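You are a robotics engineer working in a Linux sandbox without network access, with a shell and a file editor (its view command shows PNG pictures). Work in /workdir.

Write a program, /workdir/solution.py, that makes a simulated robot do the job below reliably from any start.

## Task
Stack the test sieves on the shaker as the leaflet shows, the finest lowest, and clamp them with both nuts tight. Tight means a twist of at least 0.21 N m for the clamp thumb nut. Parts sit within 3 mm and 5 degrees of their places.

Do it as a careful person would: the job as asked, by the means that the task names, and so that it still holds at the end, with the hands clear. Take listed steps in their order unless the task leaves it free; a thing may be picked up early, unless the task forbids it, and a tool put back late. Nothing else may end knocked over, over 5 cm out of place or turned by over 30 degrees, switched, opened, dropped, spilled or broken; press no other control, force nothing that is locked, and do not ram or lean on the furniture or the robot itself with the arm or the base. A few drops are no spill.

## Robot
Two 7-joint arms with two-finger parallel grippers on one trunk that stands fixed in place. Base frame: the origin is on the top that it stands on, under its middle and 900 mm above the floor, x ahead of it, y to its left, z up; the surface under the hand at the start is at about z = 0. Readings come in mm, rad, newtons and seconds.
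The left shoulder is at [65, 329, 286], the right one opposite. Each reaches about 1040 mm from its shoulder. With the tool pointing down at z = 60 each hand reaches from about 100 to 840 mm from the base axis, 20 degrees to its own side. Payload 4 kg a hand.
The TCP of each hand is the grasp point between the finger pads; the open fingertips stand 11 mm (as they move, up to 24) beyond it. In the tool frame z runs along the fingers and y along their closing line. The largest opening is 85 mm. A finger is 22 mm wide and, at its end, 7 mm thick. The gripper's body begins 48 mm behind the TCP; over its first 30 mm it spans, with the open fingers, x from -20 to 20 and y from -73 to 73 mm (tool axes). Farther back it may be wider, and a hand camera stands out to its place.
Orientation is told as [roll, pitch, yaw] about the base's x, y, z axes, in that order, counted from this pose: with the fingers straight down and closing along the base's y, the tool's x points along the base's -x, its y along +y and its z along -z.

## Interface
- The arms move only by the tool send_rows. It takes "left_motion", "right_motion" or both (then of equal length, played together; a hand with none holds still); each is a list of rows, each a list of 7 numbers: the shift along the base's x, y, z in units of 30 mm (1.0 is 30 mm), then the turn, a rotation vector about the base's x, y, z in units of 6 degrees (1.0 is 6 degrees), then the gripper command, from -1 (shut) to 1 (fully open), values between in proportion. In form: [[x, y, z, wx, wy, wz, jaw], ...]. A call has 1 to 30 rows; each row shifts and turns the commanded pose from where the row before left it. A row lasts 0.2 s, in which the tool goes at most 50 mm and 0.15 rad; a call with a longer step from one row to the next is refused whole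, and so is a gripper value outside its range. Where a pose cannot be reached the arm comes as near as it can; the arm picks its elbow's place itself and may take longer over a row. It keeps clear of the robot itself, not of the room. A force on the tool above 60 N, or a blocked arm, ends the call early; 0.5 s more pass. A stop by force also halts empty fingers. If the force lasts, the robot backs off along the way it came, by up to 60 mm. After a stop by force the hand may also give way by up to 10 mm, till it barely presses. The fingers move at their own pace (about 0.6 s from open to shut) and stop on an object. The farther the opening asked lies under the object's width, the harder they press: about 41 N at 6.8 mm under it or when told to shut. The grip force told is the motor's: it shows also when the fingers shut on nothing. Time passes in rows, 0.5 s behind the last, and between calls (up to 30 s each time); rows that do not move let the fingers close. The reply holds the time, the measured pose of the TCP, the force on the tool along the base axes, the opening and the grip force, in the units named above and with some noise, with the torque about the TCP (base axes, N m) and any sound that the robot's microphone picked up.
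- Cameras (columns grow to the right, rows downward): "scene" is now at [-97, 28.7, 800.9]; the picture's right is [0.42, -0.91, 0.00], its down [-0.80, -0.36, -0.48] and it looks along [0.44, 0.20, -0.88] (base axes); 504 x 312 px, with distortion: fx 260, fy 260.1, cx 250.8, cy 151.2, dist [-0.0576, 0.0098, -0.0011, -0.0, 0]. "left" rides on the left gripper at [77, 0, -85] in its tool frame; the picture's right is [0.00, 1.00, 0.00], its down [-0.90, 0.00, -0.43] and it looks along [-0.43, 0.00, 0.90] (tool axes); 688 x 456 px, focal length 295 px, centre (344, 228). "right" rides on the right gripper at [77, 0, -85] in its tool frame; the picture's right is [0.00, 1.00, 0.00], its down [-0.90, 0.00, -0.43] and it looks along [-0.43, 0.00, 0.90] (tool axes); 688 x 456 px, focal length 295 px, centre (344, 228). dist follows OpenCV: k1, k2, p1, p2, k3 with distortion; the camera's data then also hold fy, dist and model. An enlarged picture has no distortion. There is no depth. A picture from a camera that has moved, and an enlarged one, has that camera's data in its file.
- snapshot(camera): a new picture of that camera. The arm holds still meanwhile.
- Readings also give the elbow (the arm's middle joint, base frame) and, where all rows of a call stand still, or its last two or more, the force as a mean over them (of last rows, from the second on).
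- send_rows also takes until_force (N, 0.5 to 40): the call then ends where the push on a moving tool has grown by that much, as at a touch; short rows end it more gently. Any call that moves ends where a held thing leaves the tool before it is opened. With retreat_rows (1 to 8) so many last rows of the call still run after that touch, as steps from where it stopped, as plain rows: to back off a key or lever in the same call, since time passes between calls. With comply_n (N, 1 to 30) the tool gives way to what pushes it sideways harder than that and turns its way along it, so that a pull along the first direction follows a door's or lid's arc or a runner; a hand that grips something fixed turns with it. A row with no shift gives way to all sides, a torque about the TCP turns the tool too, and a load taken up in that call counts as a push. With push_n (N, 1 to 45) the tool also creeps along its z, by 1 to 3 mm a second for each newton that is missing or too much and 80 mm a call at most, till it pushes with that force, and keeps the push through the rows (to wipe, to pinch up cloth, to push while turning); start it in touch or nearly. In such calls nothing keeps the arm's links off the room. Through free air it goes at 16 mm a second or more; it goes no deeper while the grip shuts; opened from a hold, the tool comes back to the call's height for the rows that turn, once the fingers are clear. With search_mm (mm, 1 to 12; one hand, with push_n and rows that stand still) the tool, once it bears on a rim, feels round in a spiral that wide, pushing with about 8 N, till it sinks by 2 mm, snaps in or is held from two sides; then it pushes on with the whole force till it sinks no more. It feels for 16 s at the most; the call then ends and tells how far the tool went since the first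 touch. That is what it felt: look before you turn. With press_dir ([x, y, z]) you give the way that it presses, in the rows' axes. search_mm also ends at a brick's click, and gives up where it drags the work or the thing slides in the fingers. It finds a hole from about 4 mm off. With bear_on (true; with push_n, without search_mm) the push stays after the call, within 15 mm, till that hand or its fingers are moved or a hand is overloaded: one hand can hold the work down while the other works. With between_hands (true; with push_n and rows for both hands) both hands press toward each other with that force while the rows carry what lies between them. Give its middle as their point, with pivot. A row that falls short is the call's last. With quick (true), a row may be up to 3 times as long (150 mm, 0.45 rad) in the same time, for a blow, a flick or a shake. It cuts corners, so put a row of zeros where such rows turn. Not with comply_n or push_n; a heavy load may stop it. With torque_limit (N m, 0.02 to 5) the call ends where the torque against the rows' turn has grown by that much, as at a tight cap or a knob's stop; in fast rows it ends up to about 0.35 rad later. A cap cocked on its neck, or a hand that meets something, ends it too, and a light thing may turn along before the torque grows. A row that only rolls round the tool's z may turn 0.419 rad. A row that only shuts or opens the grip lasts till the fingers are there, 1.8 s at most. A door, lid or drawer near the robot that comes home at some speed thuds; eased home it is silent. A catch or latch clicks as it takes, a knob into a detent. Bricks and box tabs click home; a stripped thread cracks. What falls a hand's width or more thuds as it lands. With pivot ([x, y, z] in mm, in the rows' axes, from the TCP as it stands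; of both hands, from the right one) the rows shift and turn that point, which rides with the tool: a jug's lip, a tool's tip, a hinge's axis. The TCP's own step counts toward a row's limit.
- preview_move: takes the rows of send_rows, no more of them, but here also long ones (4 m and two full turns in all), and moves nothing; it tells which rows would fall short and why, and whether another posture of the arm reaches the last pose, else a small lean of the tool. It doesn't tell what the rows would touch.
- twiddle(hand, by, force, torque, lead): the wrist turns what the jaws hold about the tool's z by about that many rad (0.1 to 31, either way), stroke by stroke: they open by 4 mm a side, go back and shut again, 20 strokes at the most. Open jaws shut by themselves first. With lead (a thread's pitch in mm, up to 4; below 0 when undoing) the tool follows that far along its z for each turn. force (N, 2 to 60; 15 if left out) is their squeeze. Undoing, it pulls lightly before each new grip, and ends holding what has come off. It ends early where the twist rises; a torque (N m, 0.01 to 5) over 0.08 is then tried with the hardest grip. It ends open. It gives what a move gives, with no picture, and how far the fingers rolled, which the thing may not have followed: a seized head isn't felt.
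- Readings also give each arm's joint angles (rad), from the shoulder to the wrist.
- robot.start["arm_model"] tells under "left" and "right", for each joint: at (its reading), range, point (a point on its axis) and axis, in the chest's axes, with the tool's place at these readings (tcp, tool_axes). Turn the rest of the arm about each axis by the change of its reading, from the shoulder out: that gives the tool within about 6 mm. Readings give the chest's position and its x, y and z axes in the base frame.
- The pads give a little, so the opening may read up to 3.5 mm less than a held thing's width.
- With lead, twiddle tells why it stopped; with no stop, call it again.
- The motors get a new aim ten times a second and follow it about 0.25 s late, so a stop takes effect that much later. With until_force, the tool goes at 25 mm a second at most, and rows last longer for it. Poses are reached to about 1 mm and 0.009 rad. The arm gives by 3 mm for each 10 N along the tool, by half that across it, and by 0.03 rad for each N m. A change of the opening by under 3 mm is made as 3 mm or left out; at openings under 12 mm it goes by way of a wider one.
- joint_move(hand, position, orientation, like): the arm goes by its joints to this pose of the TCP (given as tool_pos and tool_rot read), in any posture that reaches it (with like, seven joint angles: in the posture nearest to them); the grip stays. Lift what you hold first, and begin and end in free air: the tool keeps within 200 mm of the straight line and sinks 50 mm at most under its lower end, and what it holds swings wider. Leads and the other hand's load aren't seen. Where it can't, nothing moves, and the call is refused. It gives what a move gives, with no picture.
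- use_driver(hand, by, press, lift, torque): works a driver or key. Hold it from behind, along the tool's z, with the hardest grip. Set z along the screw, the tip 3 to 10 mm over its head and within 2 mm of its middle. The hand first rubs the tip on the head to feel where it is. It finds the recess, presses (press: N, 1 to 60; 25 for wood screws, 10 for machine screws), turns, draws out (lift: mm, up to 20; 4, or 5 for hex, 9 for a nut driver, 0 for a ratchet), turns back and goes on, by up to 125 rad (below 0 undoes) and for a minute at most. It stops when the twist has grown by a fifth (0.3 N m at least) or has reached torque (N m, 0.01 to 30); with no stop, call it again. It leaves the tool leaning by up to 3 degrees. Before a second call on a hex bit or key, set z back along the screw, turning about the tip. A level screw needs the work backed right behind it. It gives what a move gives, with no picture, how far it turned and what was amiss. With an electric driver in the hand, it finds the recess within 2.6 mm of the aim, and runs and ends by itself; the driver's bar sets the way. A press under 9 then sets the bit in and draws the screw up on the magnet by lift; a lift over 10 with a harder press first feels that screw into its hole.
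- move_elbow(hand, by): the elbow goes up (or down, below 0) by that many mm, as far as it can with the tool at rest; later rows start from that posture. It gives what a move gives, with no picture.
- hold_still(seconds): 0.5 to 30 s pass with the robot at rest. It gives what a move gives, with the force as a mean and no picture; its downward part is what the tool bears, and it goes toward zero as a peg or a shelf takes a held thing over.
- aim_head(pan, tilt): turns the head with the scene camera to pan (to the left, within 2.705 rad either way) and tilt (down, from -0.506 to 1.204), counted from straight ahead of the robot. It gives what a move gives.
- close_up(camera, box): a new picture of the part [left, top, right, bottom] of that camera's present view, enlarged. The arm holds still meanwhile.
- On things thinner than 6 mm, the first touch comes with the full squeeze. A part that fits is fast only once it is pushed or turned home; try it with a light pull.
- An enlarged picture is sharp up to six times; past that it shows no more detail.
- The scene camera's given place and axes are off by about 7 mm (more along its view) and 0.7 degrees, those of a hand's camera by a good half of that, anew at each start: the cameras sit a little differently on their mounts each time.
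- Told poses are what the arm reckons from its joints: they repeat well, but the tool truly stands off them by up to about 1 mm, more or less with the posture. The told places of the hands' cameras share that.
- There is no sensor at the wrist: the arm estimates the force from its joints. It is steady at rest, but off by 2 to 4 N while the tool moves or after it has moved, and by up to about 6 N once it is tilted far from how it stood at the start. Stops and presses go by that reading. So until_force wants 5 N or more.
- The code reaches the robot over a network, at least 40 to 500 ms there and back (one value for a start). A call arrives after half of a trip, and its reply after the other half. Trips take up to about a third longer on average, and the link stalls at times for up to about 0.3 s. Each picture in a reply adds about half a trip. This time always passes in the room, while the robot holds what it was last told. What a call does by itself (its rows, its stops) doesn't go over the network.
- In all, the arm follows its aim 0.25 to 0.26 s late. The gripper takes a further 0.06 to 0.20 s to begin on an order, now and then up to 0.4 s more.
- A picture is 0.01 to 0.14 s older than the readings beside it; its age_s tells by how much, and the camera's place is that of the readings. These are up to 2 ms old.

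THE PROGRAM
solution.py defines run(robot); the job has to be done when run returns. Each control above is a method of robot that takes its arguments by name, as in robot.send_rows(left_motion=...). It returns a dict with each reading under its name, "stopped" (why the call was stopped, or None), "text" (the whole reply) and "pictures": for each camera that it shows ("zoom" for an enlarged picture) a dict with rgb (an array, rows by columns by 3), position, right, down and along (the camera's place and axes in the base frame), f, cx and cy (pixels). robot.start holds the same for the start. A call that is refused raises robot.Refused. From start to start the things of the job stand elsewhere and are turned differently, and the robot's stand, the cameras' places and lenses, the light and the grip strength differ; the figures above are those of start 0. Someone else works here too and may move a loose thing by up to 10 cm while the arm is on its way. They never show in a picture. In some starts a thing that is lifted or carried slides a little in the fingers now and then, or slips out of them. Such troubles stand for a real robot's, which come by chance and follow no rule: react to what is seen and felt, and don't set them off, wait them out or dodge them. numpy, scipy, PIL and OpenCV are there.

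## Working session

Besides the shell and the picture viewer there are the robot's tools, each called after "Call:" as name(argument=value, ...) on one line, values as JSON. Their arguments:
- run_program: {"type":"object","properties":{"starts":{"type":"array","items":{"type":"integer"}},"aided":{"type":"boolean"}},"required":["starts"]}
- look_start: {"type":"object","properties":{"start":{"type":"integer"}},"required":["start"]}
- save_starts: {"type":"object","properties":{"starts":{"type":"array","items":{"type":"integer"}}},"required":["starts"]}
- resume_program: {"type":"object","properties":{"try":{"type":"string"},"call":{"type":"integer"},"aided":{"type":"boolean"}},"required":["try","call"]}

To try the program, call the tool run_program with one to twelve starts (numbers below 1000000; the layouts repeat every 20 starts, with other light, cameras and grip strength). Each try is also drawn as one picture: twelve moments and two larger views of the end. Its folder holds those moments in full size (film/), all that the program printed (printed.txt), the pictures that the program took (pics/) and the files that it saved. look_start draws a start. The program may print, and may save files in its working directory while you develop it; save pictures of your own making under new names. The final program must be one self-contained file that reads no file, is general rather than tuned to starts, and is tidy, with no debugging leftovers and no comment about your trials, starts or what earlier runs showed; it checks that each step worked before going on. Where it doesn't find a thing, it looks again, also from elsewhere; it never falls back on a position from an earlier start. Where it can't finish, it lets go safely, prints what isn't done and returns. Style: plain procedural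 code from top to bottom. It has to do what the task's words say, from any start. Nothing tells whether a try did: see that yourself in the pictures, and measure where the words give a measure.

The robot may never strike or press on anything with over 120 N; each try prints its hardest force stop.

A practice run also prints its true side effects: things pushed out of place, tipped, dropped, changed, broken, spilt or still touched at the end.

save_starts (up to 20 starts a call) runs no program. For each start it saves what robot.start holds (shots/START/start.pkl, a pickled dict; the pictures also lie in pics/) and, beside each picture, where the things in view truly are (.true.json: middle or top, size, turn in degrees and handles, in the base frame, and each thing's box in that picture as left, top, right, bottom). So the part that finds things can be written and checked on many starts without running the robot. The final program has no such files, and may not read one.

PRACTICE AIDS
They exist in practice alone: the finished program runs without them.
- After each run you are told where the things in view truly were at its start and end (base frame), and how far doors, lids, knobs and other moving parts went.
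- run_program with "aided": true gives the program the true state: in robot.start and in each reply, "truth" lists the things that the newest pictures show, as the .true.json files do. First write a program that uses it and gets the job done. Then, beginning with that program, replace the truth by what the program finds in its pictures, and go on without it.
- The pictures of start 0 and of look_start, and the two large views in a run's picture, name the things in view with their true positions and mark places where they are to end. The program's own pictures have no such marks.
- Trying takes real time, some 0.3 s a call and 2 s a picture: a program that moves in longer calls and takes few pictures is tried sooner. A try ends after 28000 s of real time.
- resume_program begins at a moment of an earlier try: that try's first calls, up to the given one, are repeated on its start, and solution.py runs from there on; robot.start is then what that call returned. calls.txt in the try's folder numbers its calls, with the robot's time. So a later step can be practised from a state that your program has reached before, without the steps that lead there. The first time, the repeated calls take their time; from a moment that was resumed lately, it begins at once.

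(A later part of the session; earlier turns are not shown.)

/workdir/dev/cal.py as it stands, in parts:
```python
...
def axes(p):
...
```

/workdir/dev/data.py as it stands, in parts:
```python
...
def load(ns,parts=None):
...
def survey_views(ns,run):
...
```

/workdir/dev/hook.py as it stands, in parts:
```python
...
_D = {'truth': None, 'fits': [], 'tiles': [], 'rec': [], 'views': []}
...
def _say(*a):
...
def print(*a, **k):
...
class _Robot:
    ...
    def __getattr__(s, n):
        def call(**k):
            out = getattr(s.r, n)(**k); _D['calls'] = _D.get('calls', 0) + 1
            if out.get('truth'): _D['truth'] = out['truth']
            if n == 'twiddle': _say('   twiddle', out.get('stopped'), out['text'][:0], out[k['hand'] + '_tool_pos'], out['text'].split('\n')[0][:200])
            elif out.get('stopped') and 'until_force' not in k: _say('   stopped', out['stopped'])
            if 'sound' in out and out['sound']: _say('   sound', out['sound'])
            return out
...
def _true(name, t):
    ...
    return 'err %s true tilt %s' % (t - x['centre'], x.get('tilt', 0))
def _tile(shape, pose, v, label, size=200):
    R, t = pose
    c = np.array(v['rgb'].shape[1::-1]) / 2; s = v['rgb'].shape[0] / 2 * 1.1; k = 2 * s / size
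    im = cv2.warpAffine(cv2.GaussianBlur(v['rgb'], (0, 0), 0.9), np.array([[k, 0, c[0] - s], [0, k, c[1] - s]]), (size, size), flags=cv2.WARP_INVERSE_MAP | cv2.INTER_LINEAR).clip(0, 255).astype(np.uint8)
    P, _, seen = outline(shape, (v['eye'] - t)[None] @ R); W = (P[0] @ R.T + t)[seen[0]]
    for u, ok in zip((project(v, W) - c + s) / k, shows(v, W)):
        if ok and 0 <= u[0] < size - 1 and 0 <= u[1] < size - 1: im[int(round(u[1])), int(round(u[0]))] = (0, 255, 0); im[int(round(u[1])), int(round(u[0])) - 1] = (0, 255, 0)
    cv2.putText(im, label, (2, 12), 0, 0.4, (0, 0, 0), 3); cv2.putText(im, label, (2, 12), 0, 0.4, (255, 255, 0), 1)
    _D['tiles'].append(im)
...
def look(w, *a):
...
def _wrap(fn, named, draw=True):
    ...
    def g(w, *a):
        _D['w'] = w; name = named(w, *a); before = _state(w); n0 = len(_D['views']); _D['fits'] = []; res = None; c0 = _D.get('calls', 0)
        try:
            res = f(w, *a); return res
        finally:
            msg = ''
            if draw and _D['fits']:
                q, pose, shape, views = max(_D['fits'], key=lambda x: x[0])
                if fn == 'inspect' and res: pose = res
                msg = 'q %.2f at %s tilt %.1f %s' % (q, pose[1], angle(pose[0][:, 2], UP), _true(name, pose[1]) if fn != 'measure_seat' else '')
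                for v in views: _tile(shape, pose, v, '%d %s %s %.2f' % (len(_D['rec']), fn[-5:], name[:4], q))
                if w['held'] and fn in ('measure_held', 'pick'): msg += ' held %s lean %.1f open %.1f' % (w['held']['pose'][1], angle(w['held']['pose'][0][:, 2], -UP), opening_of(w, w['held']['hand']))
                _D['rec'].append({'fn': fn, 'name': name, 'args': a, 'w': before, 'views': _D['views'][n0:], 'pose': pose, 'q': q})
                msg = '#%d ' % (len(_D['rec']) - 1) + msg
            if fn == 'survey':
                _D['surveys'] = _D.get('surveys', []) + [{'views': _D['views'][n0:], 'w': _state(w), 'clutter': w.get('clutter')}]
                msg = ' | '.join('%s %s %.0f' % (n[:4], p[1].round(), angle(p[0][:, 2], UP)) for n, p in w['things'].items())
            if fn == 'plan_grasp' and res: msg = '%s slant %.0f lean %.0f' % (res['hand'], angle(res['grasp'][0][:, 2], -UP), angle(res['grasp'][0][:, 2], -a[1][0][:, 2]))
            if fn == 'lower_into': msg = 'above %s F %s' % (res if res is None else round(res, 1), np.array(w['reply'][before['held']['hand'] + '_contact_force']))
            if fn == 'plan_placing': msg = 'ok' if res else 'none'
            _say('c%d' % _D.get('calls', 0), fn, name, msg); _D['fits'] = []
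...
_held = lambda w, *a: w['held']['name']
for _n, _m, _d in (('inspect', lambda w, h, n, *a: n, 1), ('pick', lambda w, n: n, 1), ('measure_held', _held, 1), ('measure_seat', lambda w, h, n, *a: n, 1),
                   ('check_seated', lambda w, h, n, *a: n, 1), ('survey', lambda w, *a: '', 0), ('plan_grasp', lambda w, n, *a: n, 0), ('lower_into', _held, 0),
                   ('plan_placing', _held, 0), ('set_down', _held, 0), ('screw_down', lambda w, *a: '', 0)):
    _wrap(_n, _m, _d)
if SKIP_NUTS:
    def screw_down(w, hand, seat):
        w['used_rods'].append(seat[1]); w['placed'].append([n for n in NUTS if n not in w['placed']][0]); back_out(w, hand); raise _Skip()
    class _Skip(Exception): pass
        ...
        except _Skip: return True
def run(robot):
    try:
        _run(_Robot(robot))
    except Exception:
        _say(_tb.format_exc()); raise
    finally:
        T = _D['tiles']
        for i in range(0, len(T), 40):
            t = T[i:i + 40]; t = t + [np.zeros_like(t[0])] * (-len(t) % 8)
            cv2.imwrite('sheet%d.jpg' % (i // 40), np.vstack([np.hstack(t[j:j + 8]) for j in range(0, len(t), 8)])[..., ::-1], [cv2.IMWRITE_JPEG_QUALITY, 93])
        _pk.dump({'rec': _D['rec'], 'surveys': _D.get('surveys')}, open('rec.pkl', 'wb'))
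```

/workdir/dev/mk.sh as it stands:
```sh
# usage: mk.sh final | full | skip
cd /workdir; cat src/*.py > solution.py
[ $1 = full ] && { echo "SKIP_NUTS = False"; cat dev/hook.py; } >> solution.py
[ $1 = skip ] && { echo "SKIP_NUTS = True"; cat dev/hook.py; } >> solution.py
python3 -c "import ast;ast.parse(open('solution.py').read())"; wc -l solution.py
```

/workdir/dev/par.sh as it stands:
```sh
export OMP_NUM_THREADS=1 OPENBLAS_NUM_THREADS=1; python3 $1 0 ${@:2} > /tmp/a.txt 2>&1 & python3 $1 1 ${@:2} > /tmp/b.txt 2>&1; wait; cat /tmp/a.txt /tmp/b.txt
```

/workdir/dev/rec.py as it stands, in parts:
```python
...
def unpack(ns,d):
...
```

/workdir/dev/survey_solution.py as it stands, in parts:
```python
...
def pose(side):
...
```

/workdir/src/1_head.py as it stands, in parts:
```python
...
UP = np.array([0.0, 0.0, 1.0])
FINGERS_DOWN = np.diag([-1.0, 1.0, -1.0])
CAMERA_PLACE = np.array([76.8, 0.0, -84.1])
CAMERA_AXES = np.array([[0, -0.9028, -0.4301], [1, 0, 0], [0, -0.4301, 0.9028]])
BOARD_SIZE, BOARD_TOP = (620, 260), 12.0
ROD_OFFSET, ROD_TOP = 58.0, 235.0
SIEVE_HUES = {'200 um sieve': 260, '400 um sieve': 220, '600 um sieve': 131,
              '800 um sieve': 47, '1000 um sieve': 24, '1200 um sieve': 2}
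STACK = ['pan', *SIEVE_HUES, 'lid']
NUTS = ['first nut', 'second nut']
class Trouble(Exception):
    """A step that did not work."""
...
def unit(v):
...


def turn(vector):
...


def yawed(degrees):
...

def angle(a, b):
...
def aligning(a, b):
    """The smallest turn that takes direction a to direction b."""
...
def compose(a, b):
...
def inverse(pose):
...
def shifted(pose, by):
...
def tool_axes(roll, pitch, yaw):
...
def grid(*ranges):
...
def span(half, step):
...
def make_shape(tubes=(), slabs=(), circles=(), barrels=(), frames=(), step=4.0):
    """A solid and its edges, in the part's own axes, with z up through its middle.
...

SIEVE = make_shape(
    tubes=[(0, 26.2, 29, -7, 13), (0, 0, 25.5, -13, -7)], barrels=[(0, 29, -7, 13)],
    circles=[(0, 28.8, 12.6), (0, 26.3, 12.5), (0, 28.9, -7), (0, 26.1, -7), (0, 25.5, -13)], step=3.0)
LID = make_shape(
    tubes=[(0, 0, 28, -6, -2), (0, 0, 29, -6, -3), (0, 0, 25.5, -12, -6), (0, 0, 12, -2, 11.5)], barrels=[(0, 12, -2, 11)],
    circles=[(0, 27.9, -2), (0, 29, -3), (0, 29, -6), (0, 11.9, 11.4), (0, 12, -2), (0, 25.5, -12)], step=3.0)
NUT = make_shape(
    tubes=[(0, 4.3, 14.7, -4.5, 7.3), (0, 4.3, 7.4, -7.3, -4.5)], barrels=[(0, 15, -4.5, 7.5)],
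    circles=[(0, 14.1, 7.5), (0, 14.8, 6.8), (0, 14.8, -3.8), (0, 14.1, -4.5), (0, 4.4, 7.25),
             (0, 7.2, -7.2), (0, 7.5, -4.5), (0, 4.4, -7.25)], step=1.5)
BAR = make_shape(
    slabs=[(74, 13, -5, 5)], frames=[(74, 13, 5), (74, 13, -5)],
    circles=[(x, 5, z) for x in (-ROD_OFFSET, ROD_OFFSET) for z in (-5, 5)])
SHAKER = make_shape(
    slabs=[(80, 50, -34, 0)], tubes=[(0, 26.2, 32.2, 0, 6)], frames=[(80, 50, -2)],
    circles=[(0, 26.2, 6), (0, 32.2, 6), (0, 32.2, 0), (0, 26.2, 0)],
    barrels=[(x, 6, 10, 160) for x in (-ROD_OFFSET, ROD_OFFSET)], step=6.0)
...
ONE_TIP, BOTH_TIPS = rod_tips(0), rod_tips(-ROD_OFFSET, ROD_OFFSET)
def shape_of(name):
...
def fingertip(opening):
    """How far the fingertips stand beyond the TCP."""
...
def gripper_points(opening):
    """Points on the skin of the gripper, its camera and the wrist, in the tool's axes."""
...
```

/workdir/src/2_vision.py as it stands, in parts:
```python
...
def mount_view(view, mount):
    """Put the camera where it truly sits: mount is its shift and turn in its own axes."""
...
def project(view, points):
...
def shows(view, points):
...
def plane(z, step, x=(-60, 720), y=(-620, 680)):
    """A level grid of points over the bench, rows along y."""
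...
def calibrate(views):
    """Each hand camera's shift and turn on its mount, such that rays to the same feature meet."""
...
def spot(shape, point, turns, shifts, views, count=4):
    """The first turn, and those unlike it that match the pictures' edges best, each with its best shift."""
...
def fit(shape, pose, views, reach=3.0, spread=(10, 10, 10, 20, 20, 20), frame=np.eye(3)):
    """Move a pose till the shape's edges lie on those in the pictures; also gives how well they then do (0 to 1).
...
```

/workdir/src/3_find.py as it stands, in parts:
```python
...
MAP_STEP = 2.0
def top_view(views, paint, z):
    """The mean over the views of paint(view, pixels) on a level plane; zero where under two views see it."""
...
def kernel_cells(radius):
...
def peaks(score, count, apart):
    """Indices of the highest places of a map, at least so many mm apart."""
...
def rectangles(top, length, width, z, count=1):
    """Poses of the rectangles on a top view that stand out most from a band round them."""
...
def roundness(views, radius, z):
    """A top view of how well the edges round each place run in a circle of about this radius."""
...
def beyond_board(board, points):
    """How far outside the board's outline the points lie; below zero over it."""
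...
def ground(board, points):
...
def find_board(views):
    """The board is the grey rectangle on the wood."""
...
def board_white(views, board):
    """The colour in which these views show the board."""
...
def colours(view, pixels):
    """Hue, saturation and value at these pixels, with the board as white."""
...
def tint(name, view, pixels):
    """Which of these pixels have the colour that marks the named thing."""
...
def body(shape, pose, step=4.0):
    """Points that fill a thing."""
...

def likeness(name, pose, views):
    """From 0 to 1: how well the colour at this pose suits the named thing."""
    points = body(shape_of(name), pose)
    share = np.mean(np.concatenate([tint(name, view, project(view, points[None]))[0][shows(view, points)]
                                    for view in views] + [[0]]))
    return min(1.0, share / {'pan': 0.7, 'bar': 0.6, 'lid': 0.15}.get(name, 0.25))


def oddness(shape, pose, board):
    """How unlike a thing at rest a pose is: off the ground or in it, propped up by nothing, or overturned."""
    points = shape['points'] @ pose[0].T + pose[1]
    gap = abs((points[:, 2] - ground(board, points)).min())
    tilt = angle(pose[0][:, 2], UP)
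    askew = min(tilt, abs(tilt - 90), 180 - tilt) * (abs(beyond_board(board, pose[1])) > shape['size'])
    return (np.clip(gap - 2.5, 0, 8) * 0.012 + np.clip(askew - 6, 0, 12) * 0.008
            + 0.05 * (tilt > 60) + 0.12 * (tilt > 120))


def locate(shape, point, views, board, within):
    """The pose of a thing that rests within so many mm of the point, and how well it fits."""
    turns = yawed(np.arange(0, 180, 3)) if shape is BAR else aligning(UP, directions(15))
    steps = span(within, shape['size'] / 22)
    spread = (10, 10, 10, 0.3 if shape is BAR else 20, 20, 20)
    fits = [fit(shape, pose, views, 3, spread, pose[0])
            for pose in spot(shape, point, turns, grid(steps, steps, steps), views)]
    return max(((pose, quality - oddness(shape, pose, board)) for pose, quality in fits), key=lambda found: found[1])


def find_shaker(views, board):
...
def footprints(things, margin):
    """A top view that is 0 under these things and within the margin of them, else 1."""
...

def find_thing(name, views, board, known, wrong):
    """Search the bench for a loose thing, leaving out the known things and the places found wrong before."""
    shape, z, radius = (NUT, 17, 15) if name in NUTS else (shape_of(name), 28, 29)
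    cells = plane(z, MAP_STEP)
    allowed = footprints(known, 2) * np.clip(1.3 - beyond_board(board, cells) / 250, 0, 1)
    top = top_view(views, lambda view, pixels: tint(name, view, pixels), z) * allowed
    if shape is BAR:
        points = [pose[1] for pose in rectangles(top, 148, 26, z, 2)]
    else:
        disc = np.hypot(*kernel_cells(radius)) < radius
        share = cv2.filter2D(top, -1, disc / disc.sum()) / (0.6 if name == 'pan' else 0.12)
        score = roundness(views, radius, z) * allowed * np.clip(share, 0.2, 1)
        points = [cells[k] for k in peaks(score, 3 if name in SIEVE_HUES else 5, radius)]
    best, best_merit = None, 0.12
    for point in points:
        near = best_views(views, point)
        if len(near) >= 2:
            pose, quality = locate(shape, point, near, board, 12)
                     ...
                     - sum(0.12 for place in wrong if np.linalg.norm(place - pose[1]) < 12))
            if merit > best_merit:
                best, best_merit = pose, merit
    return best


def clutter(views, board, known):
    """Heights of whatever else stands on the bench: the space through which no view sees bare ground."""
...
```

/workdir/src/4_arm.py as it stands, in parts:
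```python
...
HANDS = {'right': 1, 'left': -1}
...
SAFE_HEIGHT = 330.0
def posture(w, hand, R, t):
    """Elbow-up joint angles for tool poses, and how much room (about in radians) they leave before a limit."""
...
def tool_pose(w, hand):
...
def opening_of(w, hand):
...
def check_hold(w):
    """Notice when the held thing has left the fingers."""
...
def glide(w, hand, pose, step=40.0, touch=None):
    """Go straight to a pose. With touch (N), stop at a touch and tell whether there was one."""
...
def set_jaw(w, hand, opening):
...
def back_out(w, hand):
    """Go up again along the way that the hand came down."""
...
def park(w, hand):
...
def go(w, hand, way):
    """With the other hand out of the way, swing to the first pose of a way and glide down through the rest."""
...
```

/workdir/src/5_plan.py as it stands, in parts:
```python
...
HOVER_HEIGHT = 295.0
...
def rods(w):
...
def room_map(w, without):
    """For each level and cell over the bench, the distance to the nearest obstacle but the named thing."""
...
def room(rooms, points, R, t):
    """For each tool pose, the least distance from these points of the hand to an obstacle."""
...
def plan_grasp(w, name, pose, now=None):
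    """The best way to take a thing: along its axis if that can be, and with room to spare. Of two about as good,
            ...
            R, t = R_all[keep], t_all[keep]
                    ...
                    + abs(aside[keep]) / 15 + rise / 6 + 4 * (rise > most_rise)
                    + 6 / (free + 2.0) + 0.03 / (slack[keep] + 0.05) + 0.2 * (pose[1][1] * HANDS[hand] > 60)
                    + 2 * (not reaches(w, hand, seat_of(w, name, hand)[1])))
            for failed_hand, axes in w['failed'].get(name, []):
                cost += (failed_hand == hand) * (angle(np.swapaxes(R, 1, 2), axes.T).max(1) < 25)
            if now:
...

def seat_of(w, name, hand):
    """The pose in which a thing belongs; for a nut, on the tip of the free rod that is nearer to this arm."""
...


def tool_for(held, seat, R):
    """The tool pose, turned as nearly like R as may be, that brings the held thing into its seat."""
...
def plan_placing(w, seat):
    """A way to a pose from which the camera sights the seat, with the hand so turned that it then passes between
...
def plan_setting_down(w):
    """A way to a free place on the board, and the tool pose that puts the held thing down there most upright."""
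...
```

```bash
cd /workdir && python3 - <<'E'
s=open('src/1_head.py').read()
old=s[s.index("SIEVE = make_shape("):s.index("SHAKER = make_shape(")]
new='''SIEVE = make_shape(
    tubes=[(0, 26, 29, -6.5, 12.6), (0, 0, 25.5, -13, -6.5)], barrels=[(0, 29, -7, 13)], step=3.0,
    circles=[(0, 28.4, 13), (0, 29, 12.4), (0, 26.4, 13), (0, 25.25, -6.3), (0, 28.9, -7), (0, 25.5, -13)])
LID = make_shape(
    tubes=[(0, 0, 28, -6, -2), (0, 0, 29, -6, -3), (0, 0, 25.5, -12, -6), (0, 0, 12, -2, 11.5)],
    barrels=[(0, 12, -2, 11)], step=3.0,
    circles=[(0, 27.95, -2), (0, 29, -3), (0, 29, -6), (0, 11.9, 11.2), (0, 12, -2), (0, 25.5, -12)])
NUT = make_shape(
    tubes=[(0, 4.3, 14.7, -4.5, 7.3), (0, 4.3, 7.4, -7.3, -4.5)], barrels=[(0, 15.2, -4.5, 7.5)], step=1.5,
    circles=[(0, 14.4, 7.5), (0, 15, 6.9), (0, 4.45, 6.8), (0, 15, -3.9), (0, 14.4, -4.5),
             (0, 7.2, -7.2), (0, 7.5, -4.5), (0, 4.45, -6.8)])
BAR = make_shape(
    slabs=[(73.8, 12.8, -4.8, 4.8)], frames=[(73.8, 12.8, 4.8), (73.8, 12.8, -4.8)],
    circles=[(x, 5, z) for x in (-ROD_OFFSET, ROD_OFFSET) for z in (-4.8, 4.8)])
'''
s=s.replace(old,new)
open('src/1_head.py','w').write(s)
s=open('src/3_find.py').read()
old=s[s.index("def likeness("):s.index("def oddness(")]
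new='''def likeness(name, pose, views):
    """From 0 to 1: how well the colour at this pose suits the named thing."""
    knob = grid(span(6, 3), span(6, 3), [8]) @ pose[0].T + pose[1]
    points = knob if name == 'lid' else body(shape_of(name), pose)
    share = np.mean(np.concatenate([tint(name, view, project(view, points[None]))[0][shows(view, points)]
                                    for view in views] + [[0]]))
    return min(1.0, share / {'pan': 0.7, 'bar': 0.6, 'lid': 0.8}.get(name, 0.25))


'''
s=s.replace(old,new)
s=s.replace("""            if merit > best_merit:
""","""            if merit > best_merit and not any(np.linalg.norm(other[1] - pose[1]) < radius for other in known.values()):
""")
open('src/3_find.py','w').write(s)
E
cat > dev/t2.py <<'E'
import sys; sys.path.insert(0,'dev')
from rec import *
load(globals())
_loc=locate; C=[]
def locate(*a):
    r=_loc(*a); C.append((r,a[2])); return r
for run in (sorted(glob.glob('runs/010_*'))+[f[:-8] for f in sorted(glob.glob('runs/*/col.pkl'))])[int(sys.argv[1])::2]:
    if len(sys.argv)>2 and run[-2:] not in sys.argv[2:]: continue
    if '010' in run: V,T,L=survey_views(globals(),run)
    else: D=pickle.load(open(run+'/col.pkl','rb')); V=[unpack(globals(),d) for d in D['survey']]; T=D['T']; V=[mount_view(v,D['w']['mount'][v['hand']]) for v in V]
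    t0=time.time(); board=find_board(V)
    for h in('left','right'):
        wh=board_white([v for v in V if v['hand']==h],board)
        for v in V:
            if v['hand']==h: v['white']=wh
    sh,q=find_shaker(V,board)
    taken={'shaker':sh}; s='sh %.2f'%q
    for n in [*SIEVE_HUES,'bar','lid','pan',*NUTS]:
        C.clear(); p=find_thing(n,V,board,taken,[])
        dist=lambda p:min((np.linalg.norm(p[1]-T[m]['centre']),m) for m in (NUTS if n in NUTS else [n]))
        good=[(q,likeness(n,pp,vs)) for (pp,q),vs in C if dist(pp)[0]<12]; bad=[(q,likeness(n,pp,vs)) for (pp,q),vs in C if dist(pp)[0]>30]
        key=lambda x:x[0]*max(x[1],0 if n in SIEVE_HUES else .4); g=max(good+[(0,0)],key=key); b=max(bad+[(0,0)],key=key)
        if p is None: s+='|%s MISS %.2f,%.1f'%(n[:4],*g); continue
        d,m=dist(p); taken[n]=p; dt=angle(p[0][:,2],UP)
        if d>5 or abs(dt-T[m].get('tilt',0))>10 or key(g)<max(.24,key(b)+.08): s+='|%s %.0f %d/%d° %.2f,%.1f vs %.2f,%.1f'%(n[:4],d,dt,T[m].get('tilt',0),*g,*b)
    print(run[-2:],s,'%.0fs'%(time.time()-t0))
E
bash dev/par.sh dev/t2.py
```

```text
20 sh 0.73|800  5 11/0° 0.39,1.0 vs 0.50,0.0 38s
23 sh 0.70|pan 3 6/0° 0.35,1.0 vs 0.30,1.0 36s
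25 sh 0.69 38s
27 sh 0.67|800  7 11/0° 0.37,1.0 vs 0.06,0.2|1200 10 17/0° 0.41,1.0 vs 0.22,1.0 38s
32 sh 0.69 38s
38 sh 0.71 38s
40 sh 0.71|800  3 10/0° 0.39,1.0 vs 0.45,0.0 39s
42 sh 0.63 38s
44 sh 0.68|1000 6 5/0° 0.32,1.0 vs 0.52,0.0 37s
46 sh 0.66 39s
48 sh 0.70 40s
21 sh 0.72|600  9 4/24° 0.36,1.0 vs 0.48,0.0 38s
24 sh 0.70 38s
26 sh 0.69 38s
31 sh 0.60|seco 2 33/90° 0.38,1.0 vs 0.18,0.5 39s
35 sh 0.71 36s
39 sh 0.61|800  2 24/0° 0.22,1.0 vs 0.39,0.0 36s
41 sh 0.66 39s
43 sh 0.50|600  10 27/0° 0.19,1.0 vs 0.39,0.0 36s
45 sh 0.63 38s
47 sh 0.75 36s
49 sh 0.69 37s
```

```bash
cd /workdir && cat > dev/t6.py <<'E'
import sys; sys.path.insert(0,'/workdir/dev')
from rec import *
load(globals())
S={}
for f in sorted(glob.glob('runs/*/col.pkl')):
    D=pickle.load(open(f,'rb'))
    for c in D['close']:
        n=c['name']
        if n not in STACK[:7] or c['truth'].get('tilt',0)>2 or not c['views']: continue
        V=[unpack(globals(),d) for d in c['views']]
        pose,q=fit(SIEVE,(np.eye(3),np.array(c['truth']['centre'])),V,2)
        P=body(SIEVE,pose); rim=yawed(np.arange(0,360,5))[:,:,0]*27.4+UP*13; rim=rim@pose[0].T+pose[1]
        for v in V:
            h,s,val=colours(v,project(v,rim[None]))[:,0]; ok=shows(v,rim)
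            S.setdefault(n,[]).append([tint(m,v,project(v,P[None]))[0][shows(v,P)].mean() for m in STACK[:7]]+[np.median(((h+30)%360-30)[ok]),np.median(s[ok])])
for n,a in S.items(): a=np.array(a); print(n[:5],'min',a.min(0),'\n      max',a.max(0))
E
python3 dev/t6.py
```

```text
200 u min [  0.33   0.44   0.     0.     0.     0.     0.   260.17   0.53] 
      max [  0.43   0.5    0.     0.     0.     0.     0.   262.31   0.59]
600 u min [  0.28   0.     0.     0.35   0.     0.     0.   129.94   0.3 ] 
      max [  0.48   0.     0.     0.51   0.     0.     0.   135.2    0.62]
1200  min [0.19 0.   0.   0.   0.   0.   0.54 2.08 0.65] 
      max [0.3  0.   0.   0.   0.   0.01 0.63 3.34 0.83]
pan min [ 0.87  0.    0.    0.    0.    0.    0.   21.65  0.02] 
      max [  1.     0.     0.     0.     0.     0.     0.   265.75   0.15]
400 u min [  0.3    0.     0.5    0.     0.     0.     0.   215.86   0.27] 
      max [  0.46   0.     0.58   0.     0.     0.     0.   218.99   0.83]
800 u min [ 0.24  0.    0.    0.    0.2   0.    0.   46.96  0.28] 
      max [ 0.35  0.    0.    0.    0.46  0.    0.   70.39  0.94]
1000  min [ 0.18  0.    0.    0.    0.    0.38  0.   27.94  0.65] 
      max [ 0.31  0.    0.    0.    0.    0.53  0.07 33.69  0.95]
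```

```bash
cd /workdir && python3 - <<'E'
s=open('src/3_find.py').read()
s=s.replace("""    return min(1.0, share / {'pan': 0.7, 'bar': 0.6, 'lid': 0.8}.get(name, 0.25))
""","""    return np.interp(share, {'pan': (0.5, 0.75), 'bar': (0.2, 0.6), 'lid': (0.3, 0.8)}.get(name, (0.05, 0.2)), (0, 1))
""")
old=s[s.index("    spread = (10, 10, 10, 0.3 if"):s.index("    return max(((pose, quality - oddness")]
new='''    standing = np.array([0, BOARD_TOP]) - shape['points'][:, 2].min() - point[2]
    starts = spot(shape, point, turns, grid(steps, steps, steps), views)
    if shape is not BAR and abs(standing).min() < 20:
        starts += spot(shape, point, turns[:1], grid(steps, steps, standing), views, 0)
    fits = [fit(shape, pose, views, 2.5, (10, 10, 10, 0.3 if shape is BAR else 20, 20, 20), pose[0]) for pose in starts]
'''
s=s.replace(old,new)
s=s.replace('''def find_thing(name, views, board, known, wrong):
    """Search the bench for a loose thing, leaving out the known things and the places found wrong before."""
    shape, z, radius = (NUT, 17, 15) if name in NUTS else (shape_of(name), 28, 29)
    cells = plane(z, MAP_STEP)
    allowed = footprints(known, 2) * np.clip(1.3 - beyond_board(board, cells) / 250, 0, 1)
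    top = top_view(views, lambda view, pixels: tint(name, view, pixels), z) * allowed
    if shape is BAR:
        points = [pose[1] for pose in rectangles(top, 148, 26, z, 2)]
    else:
        disc = np.hypot(*kernel_cells(radius)) < radius
        share = cv2.filter2D(top, -1, disc / disc.sum()) / (0.6 if name == 'pan' else 0.12)
        score = roundness(views, radius, z) * allowed * np.clip(share, 0.2, 1)
        points = [cells[k] for k in peaks(score, 3 if name in SIEVE_HUES else 5, radius)]
    best, best_merit = None, 0.12
''','''def likely_places(name, views, level, allowed):
    """Where on a level the colour and the outline of the named thing show most."""
    z, radius = (level + 5, 15) if name in NUTS else (level + 16, 29)
    top = top_view(views, lambda view, pixels: tint(name, view, pixels), z) * allowed
    if name == 'bar':
        return [pose[1] for pose in rectangles(top, 148, 26, z, 2)]
    disc = np.hypot(*kernel_cells(radius)) < radius
    share = cv2.filter2D(top, -1, disc / disc.sum()) / (0.6 if name == 'pan' else 0.12)
    score = roundness(views, radius, z) * allowed * np.clip(share, 0.2, 1)
    return [plane(z, MAP_STEP)[k] for k in peaks(score, 3 if name in SIEVE_HUES else 5, radius)]


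def find_thing(name, views, board, points, known, wrong):
    """The pose near one of the points that suits a thing best, leaving out the known things and the places
    found wrong before; None if none suits it."""
    shape, best, best_merit = shape_of(name), None, 0.12
''')
s=s.replace("""            if merit > best_merit and not any(np.linalg.norm(other[1] - pose[1]) < radius for other in known.values()):""",
"""            if merit > best_merit and not any(np.linalg.norm(other[1] - pose[1]) < 15 for other in known.values()):""")
open('src/3_find.py','w').write(s)

s=open('src/5_plan.py').read()
s=s.replace("0.2 * (pose[1][1] * HANDS[hand] > 60)","0.5 * (pose[1][1] * HANDS[hand] > 60)")
s=s.replace("cost += (failed_hand == hand) * (angle(np.swapaxes(R, 1, 2), axes.T).max(1) < 25)","cost += (failed_hand == hand) * (0.3 + (angle(np.swapaxes(R, 1, 2), axes.T).max(1) < 25))")
s=s.replace('''def seat_of(''','''def side_view(w, name, plan):
    """A pose at the safe height from which the camera sees the thing from another side than before the grasp."""
    (R, top), point, rooms = plan['way'][0], w['things'][name][1], room_map(w, name)
    places = top + grid(span(150, 50), span(150, 50), [0])
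    eyes = places + R @ CAMERA_PLACE
    local = (point - eyes) @ R @ CAMERA_AXES
    across, down = (local[:, :2] / local[:, 2:]).T
    sight = np.array([room(rooms, np.linspace(point, eye, 30)[4:], np.eye(3), np.zeros(3)) for eye in eyes])
    merit = (np.minimum(angle(eyes - point, plan['way'][-1][1] + R @ CAMERA_PLACE - point), 25)
             + np.minimum(sight, 25) - np.linalg.norm(places - top, axis=1) / 100)
    usable = ((abs(across) < 0.8) & (abs(down + 0.27) < 0.3) & (posture(w, plan['hand'], R, places)[1] > 0.05)
              & (room(rooms, gripper_points(85), R, places) > 20))
    return R, places[np.argmax(merit + 100 * usable)] if usable.any() else top


def seat_of(''')
open('src/5_plan.py','w').write(s)
E
cat > src/6_job.py <<'E'
# ---------------------------------------------------------------- the steps of the job

SURVEY = [((415, -200, 330), (0, 20, -5)), ((350, -60, 330), (25, 15, -20)), ((310, -380, 330), (0, 20, -90)),
          ((230, -150, 340), (0, 20, -180)), ((280, -60, 340), (25, 10, -180)), ((330, -170, 340), (0, 20, -270)),
          ((330, -140, 340), (0, -10, -270))]
GOOD_FIT = 0.22
TIGHTENING_TORQUE = 0.33
THREAD_PITCH = 1.25
TIGHT_NUT_HEIGHT = 228.5


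def look_around(w):
    """Views of the bench from both hands, each time from somewhat other places."""
    views = []
    offset = yawed(140 * w['surveys']) @ [25.0 * bool(w['surveys']), 0, 0] + [0, 30, 0]
    w['surveys'] += 1
    for hand in sorted(HANDS, key=w['parked'].get):
        back_out(w, hand)
        set_jaw(w, hand, 85)
        side = HANDS[hand]
        for (x, y, z), (roll, pitch, yaw) in SURVEY:
            try:
                go(w, hand, [(tool_axes(side * roll, pitch, side * yaw), offset + [x, side * y, z])])
                views.append(look(w, hand))
            except Trouble as trouble:
                print('One view is left out:', trouble)
    return views


def survey(w):
    """Find the board, the shaker, all that is still loose, and whatever else stands in the way."""
    views = look_around(w)
    if not w['white']:
        w['mount'] = calibrate(views)
        views = [mount_view(view, w['mount'][view['hand']]) for view in views]
        w['board'] = find_board(views)
        w['white'] = {hand: board_white([view for view in views if view['hand'] == hand], w['board']) for hand in HANDS}
    for view in views:
        view['white'] = w['white'][view['hand']]
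    board, cells = w['board'], plane(0, MAP_STEP)
    (R, t), quality = find_shaker(views, board)
    if quality < GOOD_FIT:
        raise Trouble('the shaker is not to be seen')
    w['shaker'], w['things'] = (yawed(np.degrees(np.arctan2(R[1, 0], R[0, 0]))), t), {}
    beside_shaker = footprints({'shaker': w['shaker']}, 2)
    stacked = {name: seat_of(w, name, None) for name in w['placed'] if name not in NUTS}
    stacked.update({f'rod {k}': (R, rod) for k, rod in enumerate(w['used_rods'])})
    for name in [*SIEVE_HUES, 'bar', 'lid', 'pan', *NUTS]:
        if name in w['placed']:
            continue
        free = footprints(w['things'], 2)
        points = likely_places(name, views, BOARD_TOP, free * beside_shaker * np.clip(1.3 - beyond_board(board, cells) / 250, 0, 1))
        if name in w['handled']:
            for level in (46, max([46] + [body(shape_of(below), pose)[:, 2].max() for below, pose in stacked.items()])):
                points += likely_places(name, views, level, free * (1 - beside_shaker))
            points += [seat_of(w, name, hand)[1] for hand in HANDS]
        pose = find_thing(name, views, board, points, {**stacked, **w['things']}, w['wrong'].get(name, []))
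        if pose is not None:
            w['things'][name] = pose
    if 'bar' in w['things'] and not len(w['rests']):
        R, t = w['things']['bar']
        w['rests'] = grid([-43, -40, -37, 37, 40, 43], span(18, 3), [-5]) @ R.T + t
    w['clutter'] = clutter(views, board, w['things'])
    w['stale'] = False


def inspect(w, name, plan):
    """Measure a loose thing closely, from two sides, on the way to where it is thought to lie."""
    hand, shape, point = plan['hand'], shape_of(name), w['things'][name][1]
    within, views = 22 if name in w['handled'] else 14, []
    for way in ([side_view(w, name, plan)], plan['way']):
        go(w, hand, way)
        views.append(look(w, hand, point, shape['size'] + within + 4))
    (R, t), quality = locate(shape, point, views, w['board'], within)
    if quality < GOOD_FIT or likeness(name, (R, t), views) < 0.3:
        w['wrong'].setdefault(name, []).append(point)
        w['stale'] = True
        raise Trouble(f'the {name} is not where it was seen')
    if angle(R[:, 2], UP) < 7:
        R = aligning(R[:, 2], UP) @ R
    points = shape['points'] @ R.T + t
    gap = (points[:, 2] - ground(w['board'], points)).min()
    if abs(gap) < 5 and shape is not BAR:
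        t = t + (t - views[1]['eye']) * gap / (views[1]['eye'][2] - t[2])
    w['things'][name] = R, t
    return R, t


def feel_to(w, hand, pose, step):
    """Go on by feel; a touch that is not felt again at once was none. Tells how far from the pose the hand stays."""
    for _ in range(4):
        before = tool_pose(w, hand)[1]
        touched = glide(w, hand, pose, step, touch=6)
        here = tool_pose(w, hand)[1]
        if not touched or np.linalg.norm(here - before) < 1.5 or np.linalg.norm(here - pose[1]) < 5:
            break
    return np.linalg.norm(here - pose[1])


def pick(w, name):
    """Take a thing: look at it from close by, come down on it by feel, look once more, and close the fingers."""
    shape = shape_of(name)
    first = plan_grasp(w, name, w['things'][name])
    w['trying'] = first['hand'], first['grasp'][0]
    pose = inspect(w, name, first)
    plan = plan_grasp(w, name, pose, first)
    hand, (R, t) = plan['hand'], plan['grasp']
    w['trying'] = hand, R
    if hand != first['hand'] or angle(R.T, first['grasp'][0].T).max() > 16:
        go(w, hand, plan['way'])
    w['jaw'][hand], w['way_back'][hand] = plan['opening'], list(plan['way'])
    glide(w, hand, plan['way'][-1])
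    glide(w, hand, (R, t - 45 * R[:, 2]))
    if feel_to(w, hand, (R, t), 5) > 3:
        w['stale'] = True
        raise Trouble(f'the fingers touched something on the way to the {name}')
    view = look(w, hand, pose[1], shape['size'] + 12)
    now, quality = fit(shape, pose, [view], 3, (3, 3, 3, 4, 4, 4))
    if quality < GOOD_FIT or likeness(name, now, [view]) < 0.3:
        w['stale'] = True
        raise Trouble(f'the {name} has been moved')
    w['handled'].add(name)
    set_jaw(w, hand, 0)
    if abs(opening_of(w, hand) - plan['width']) > 4:
        set_jaw(w, hand, plan['opening'])
        w['stale'] = True
        raise Trouble(f'the fingers did not close on the {name}')
    R_held, t_held = compose(inverse(view['tool']), now)
    w['held'] = {'name': name, 'hand': hand, 'width': plan['width'], 'pose': (R_held, t_held * [1, 0, 1])}
    del w['things'][name]
    glide(w, hand, (R, t + (35 if t[2] > 200 else 15) * UP), 15)
    back_out(w, hand)


def measure_held(w):
    """See how the thing sits in the fingers now; it may have slid or turned between the pads."""
    held = w['held']
    shape, hand = shape_of(held['name']), held['hand']
    view = look(w, hand, compose(tool_pose(w, hand), held['pose'])[1], shape['size'] + 12)
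    axes, (R, t) = view['tool'][0], compose(view['tool'], held['pose'])
    turns = turn(np.outer(np.radians(sorted(span(45, 3), key=abs)), axes[:, 1])) @ R
    ray = unit(t - view['eye'])
    shifts = np.outer(span(12, 0.7), np.cross(ray, axes[:, 1]))
    starts = [(R, t)] + [pose for depth in (-5, 0, 5, 10) for pose in spot(shape, t + depth * ray, turns, shifts, [view], 1)]
    pose, quality = max((fit(shape, start, [view], 2.5, (6, 1, 6, 2, 10, 2), axes) for start in starts),
                        key=lambda found: found[1])
    if quality < GOOD_FIT:
        raise Trouble(f"the {held['name']} cannot be made out in the fingers")
    held['pose'] = compose(inverse(view['tool']), pose)


def measure_seat(w, hand, name, seat):
    """Sight what the thing is to sit on, and give the seat's pose as this hand sees it."""
    R, t = seat
    if name in NUTS or name == 'bar':
        shape, base = ONE_TIP if name in NUTS else BOTH_TIPS, np.r_[t[:2], ROD_TOP]
        views = [look(w, hand, tip, 16) for tip in ([base] if name in NUTS else rods(w))]
    else:
        shape, base = (SHAKER, np.r_[t[:2], 46]) if name == 'pan' else (SIEVE, t - UP * (19 if name == 'lid' else 20))
        views = [look(w, hand, base, 45)]
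    starts = [(R, base + shift) for shift in grid([0, -2.5, 2.5], [0, -2.5, 2.5], [0])]
    spread = (4, 4, 0.3, 0.05, 0.05, 2 if name == 'bar' else 0.05)
    (R, found), quality = max((fit(shape, start, views, 2, spread) for start in starts), key=lambda found: found[1])
    if quality < GOOD_FIT or shape is SIEVE and likeness(w['placed'][-1], (R, found), views) < 0.3:
        w['stale'] = True
        raise Trouble(f'the seat for the {name} is not where it was seen')
    return R, t + (found - base) * [1, 1, 0]


def let_go(w, opening):
    hand, w['held'] = w['held']['hand'], None
    set_jaw(w, hand, opening)


def set_down(w):
    """Put the held thing on a free place of the board, as upright as the hand can, to take it afresh."""
    held = w['held']
    hand, name = held['hand'], held['name']
    way, (R, t) = plan_setting_down(w)
    go(w, hand, way)
    w['way_back'][hand].append(way[-1])
    feel_to(w, hand, (R, t - UP), 2)
    R, t = compose(tool_pose(w, hand), held['pose'])
    if angle(R[:, 2], UP) < 50:
        R, t = aligning(R[:, 2], UP) @ R, np.r_[t[:2], BOARD_TOP - shape_of(name)['points'][:, 2].min()]
    w['things'][name] = R, t
    let_go(w, held['width'] + 14)
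    back_out(w, hand)


def lower_into(w, seat):
    """Lower the held thing by feel, and feel round for the seat if it lands on the rim; tells whether it went in."""
    held = w['held']
    hand = held['hand']
    before, t = tool_for(held, seat, w['aim'][hand][0])
    clear = 42 if held['name'] == 'bar' else 25
    glide(w, hand, (before, t + clear * UP), 30)
    measure_held(w)
    R, t = tool_for(held, seat, before)
    if angle(R.T, before.T).max() > 5:
        return False
    glide(w, hand, (R, t + (clear - 14) * UP), 5)
    if feel_to(w, hand, (R, t - 4 * UP), 1) > 7:
        w['reply'] = w['robot'].send_rows(**{f'{hand}_motion': [[0, 0, 0, 0, 0, 0, -1]] * 5},
                                          push_n=8, search_mm=4, press_dir=[0, 0, -1])
        w['aim'][hand] = tool_pose(w, hand)
        check_hold(w)
        feel_to(w, hand, (R, np.r_[w['aim'][hand][1][:2], t[2] - 4]), 1)
        measure_held(w)
    return compose(tool_pose(w, hand), held['pose'])[1][2] < seat[1][2] + 3


def place(w, name):
    """Put the held thing in its seat and let go; gives where it sits, or None if it has to be taken afresh."""
    held = w['held']
    hand = held['hand']
    seat = seat_of(w, name, hand)
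    for _ in range(3):
        measure_held(w)
        way = plan_placing(w, seat)
        if way is None:
            break
        go(w, hand, way)
        seat = measure_seat(w, hand, name, seat)
        measure_held(w)
        R, t = tool_for(held, seat, way[-1][0])
        if angle(R.T, way[-1][0].T).max() < 5:
            hover = (R, np.r_[t[:2], HOVER_HEIGHT])
            glide(w, hand, hover)
            w['way_back'][hand] += [way[-1], hover]
            if lower_into(w, seat):
                reached = compose(tool_pose(w, hand), held['pose'])[1]
                let_go(w, held['width'] + 8)
                return seat[0], np.r_[(seat[1][:2] + reached[:2]) / 2, seat[1][2]]
        back_out(w, hand)
    return None


def check_seated(w, hand, name, seat):
    """Back off and see that a thing sits where it belongs."""
    R, t = w['aim'][hand]
    glide(w, hand, (R, t + 45 * UP), 15)
    shape = shape_of(name)
    view = look(w, hand, seat[1], shape['size'] + 10)
    (R, t), quality = max((fit(shape, shifted(seat, up * UP), [view], 2.5, (1.5, 1.5, 4, 5, 5, 1)) for up in (0, 3, 6)),
                          key=lambda found: found[1])
    back_out(w, hand)
    if quality < GOOD_FIT:
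        w['stale'] = True
        raise Trouble(f'the {name} is not to be seen in its place')
    if (abs(t - seat[1]) > [3.5, 3.5, 5]).any() or angle(R[:, 2], UP) > (8 if name in NUTS else 4):
        w['things'][name] = R, t
        raise Trouble(f'the {name} does not sit right')


def tighten(w, hand, nut):
    """With the open fingers round the nut that is at this place, turn it down its rod till it is tight."""
    R = w['aim'][hand][0]
    w['jaw'][hand] = 44
    glide(w, hand, (aligning(R[:, 2], -UP) @ R, nut + UP * (fingertip(30) - 3)), 3)
    for _ in range(7):
        w['reply'] = w['robot'].twiddle(hand=hand, by=30, lead=THREAD_PITCH, torque=TIGHTENING_TORQUE)
        w['aim'][hand] = tool_pose(w, hand)
        w['way_back'][hand] = [(w['aim'][hand][0], np.r_[nut[:2], SAFE_HEIGHT])]
        if 'torque' in (w['reply']['stopped'] or ''):
            return
    raise Trouble('the nut does not get tight')


def install(w, name):
    """Bring one thing from wherever it lies to its place; tells whether it is there now."""
    if w['held']:
        set_down(w)
    if w['stale'] or name not in w['things']:
        survey(w)
    if name not in w['things']:
        raise Trouble(f'the {name} is not to be seen')
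    pick(w, name)
    hand = w['held']['hand']
    seat = place(w, name)
    if seat is None:
        set_down(w)
        return False
    if name in NUTS:
        tighten(w, hand, seat[1])
        seat = seat[0], np.r_[seat[1][:2], TIGHT_NUT_HEIGHT]
    check_seated(w, hand, name, seat)
    if name in NUTS:
        w['used_rods'].append(seat[1])
        w['nut_hands'].append(hand)
    w['placed'].append(name)
    return True


def retighten(w):
    """Drawing down one end of the bar may have eased the other nut: try both again."""
    for hand, nut in zip(w['nut_hands'], w['used_rods']):
        turns = yawed(np.arange(0, 360, 15)) @ FINGERS_DOWN
        R = turns[posture(w, hand, turns, nut)[1].argmax()]
        go(w, hand, [(R, np.r_[nut[:2], SAFE_HEIGHT]), (R, nut + 45 * UP)])
        set_jaw(w, hand, 44)
        tighten(w, hand, nut)
        back_out(w, hand)


def recover(w, name):
    """After a trouble: put down what is held, and get the hands up."""
    if w['trying']:
        w['failed'].setdefault(name, []).append(w['trying'])
    for _ in range(2):
        try:
            if w['held']:
                set_down(w)
            for hand in HANDS:
                back_out(w, hand)
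            return
        except Trouble as trouble:
            print('While backing off:', trouble)


def run(robot):
    start = robot.start
    chest = np.array(start['chest position'], float)
    w = {'robot': robot, 'reply': start, 'lens': start['pictures'],
         'shoulder': {hand: chest + np.array(start['arm_model'][hand]['point'][0]) * [1, 1, 0] for hand in HANDS},
         'jaw': dict.fromkeys(HANDS, 85), 'parked': dict.fromkeys(HANDS, False), 'way_back': {hand: [] for hand in HANDS},
         'mount': {}, 'white': {}, 'surveys': 0, 'stale': True, 'things': {}, 'rests': np.zeros((0, 3)), 'held': None,
         'placed': [], 'used_rods': [], 'nut_hands': [], 'wrong': {}, 'failed': {}, 'handled': set(), 'trying': None}
    w['aim'] = {hand: tool_pose(w, hand) for hand in HANDS}
    steps = [*STACK, 'bar', *NUTS]
    for name in steps:
        for _ in range(8):
            w['trying'] = None
            try:
                if install(w, name):
                    break
            except Trouble as trouble:
                print('Trouble:', trouble)
                recover(w, name)
        else:
            break
    else:
        retighten(w)
    for hand in HANDS:
        park(w, hand)
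    missing = [name for name in steps if name not in w['placed']]
    print('Not done: ' + ', '.join(missing) if missing else 'The sieves are stacked and both nuts are tight.')
E
python3 - <<'E'
s=open('/workdir/dev/hook.py').read()
s=s.replace("('inspect', lambda w, h, n, *a: n, 1)","('inspect', lambda w, n, *a: n, 1)").replace("('screw_down', lambda w, *a: '', 0)","('tighten', lambda w, *a: '', 0)")
s=s.replace("""            if n == 'twiddle': _say('   twiddle', out.get('stopped'), out['text'][:0], out[k['hand'] + '_tool_pos'], out['text'].split('\\n')[0][:200])
""","""            if n == 'twiddle' or 'search_mm' in k:
                h = k.get('hand') or ('left' if 'left_motion' in k else 'right')
                _say('   ' + n, out.get('stopped'), out[h + '_tool_pos'], out[h + '_contact_force'], out[h + '_torque'], {a: b for a, b in out.items() if not a.startswith(('left', 'right', 'chest', 'head', 'text', 'pic', 'truth', 'time', 'stopped'))})
""")
s=s.replace("""msg = 'above %s F %s' % (res if res is None else round(res, 1), np.array(w['reply'][before['held']['hand'] + '_contact_force']))""",
"""msg = '%s above %s F %s' % (res, w['held'] and (compose(tool_pose(w, w['held']['hand']), w['held']['pose'])[1] - a[0][1]), np.array(w['reply'][before['held']['hand'] + '_contact_force']))""")
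s=s.replace("_true(name, pose[1]) if fn != 'measure_seat' else ''","_true(name, pose[1]) if fn != 'measure_seat' else _seat(name, pose[1])")
s=s.replace("def _tile(","""def _seat(name, t):
    x = _D.get('shaker')
    if not x: return ''
    c = [np.array(x['centre'])[:2] + s * 58 * yawed(x['yaw'])[:2, 0] for s in ((-1, 1) if name in NUTS else (0,))]
    return 'err %s' % min((t[:2] - p for p in c), key=np.linalg.norm)
def _tile(""")
s=s.replace("if out.get('truth'): _D['truth'] = out['truth']","""if out.get('truth'):
                _D['truth'] = out['truth']
                for x in out['truth']:
                    if x['name'] == 'sieve shaker': _D['shaker'] = x""")
s=s.replace("""    def screw_down(w, hand, seat):
        w['used_rods'].append(seat[1]);""","""    def retighten(w): pass
    def tighten(w, hand, nut):
        w['used_rods'].append(nut);""")
s=s.replace("def run(robot):\n    try:","""if OFFSET:
    _ms = measure_seat
    def measure_seat(w, hand, name, seat):
        R, t = _ms(w, hand, name, seat); _D['k'] = _D.get('k', 0) + 1
        return R, t + yawed(137 * _D['k']) @ [OFFSET, 0, 0]
def run(robot):\n    try:""")
open('/workdir/dev/hook.py','w').write(s)
E
sed -i 's/echo "SKIP_NUTS = False"/echo "SKIP_NUTS, OFFSET = False, ${2:-0}"/; s/echo "SKIP_NUTS = True"/echo "SKIP_NUTS, OFFSET = True, ${2:-0}"/' dev/mk.sh; bash dev/mk.sh skip 2.2
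```

```text
1445 solution.py
```

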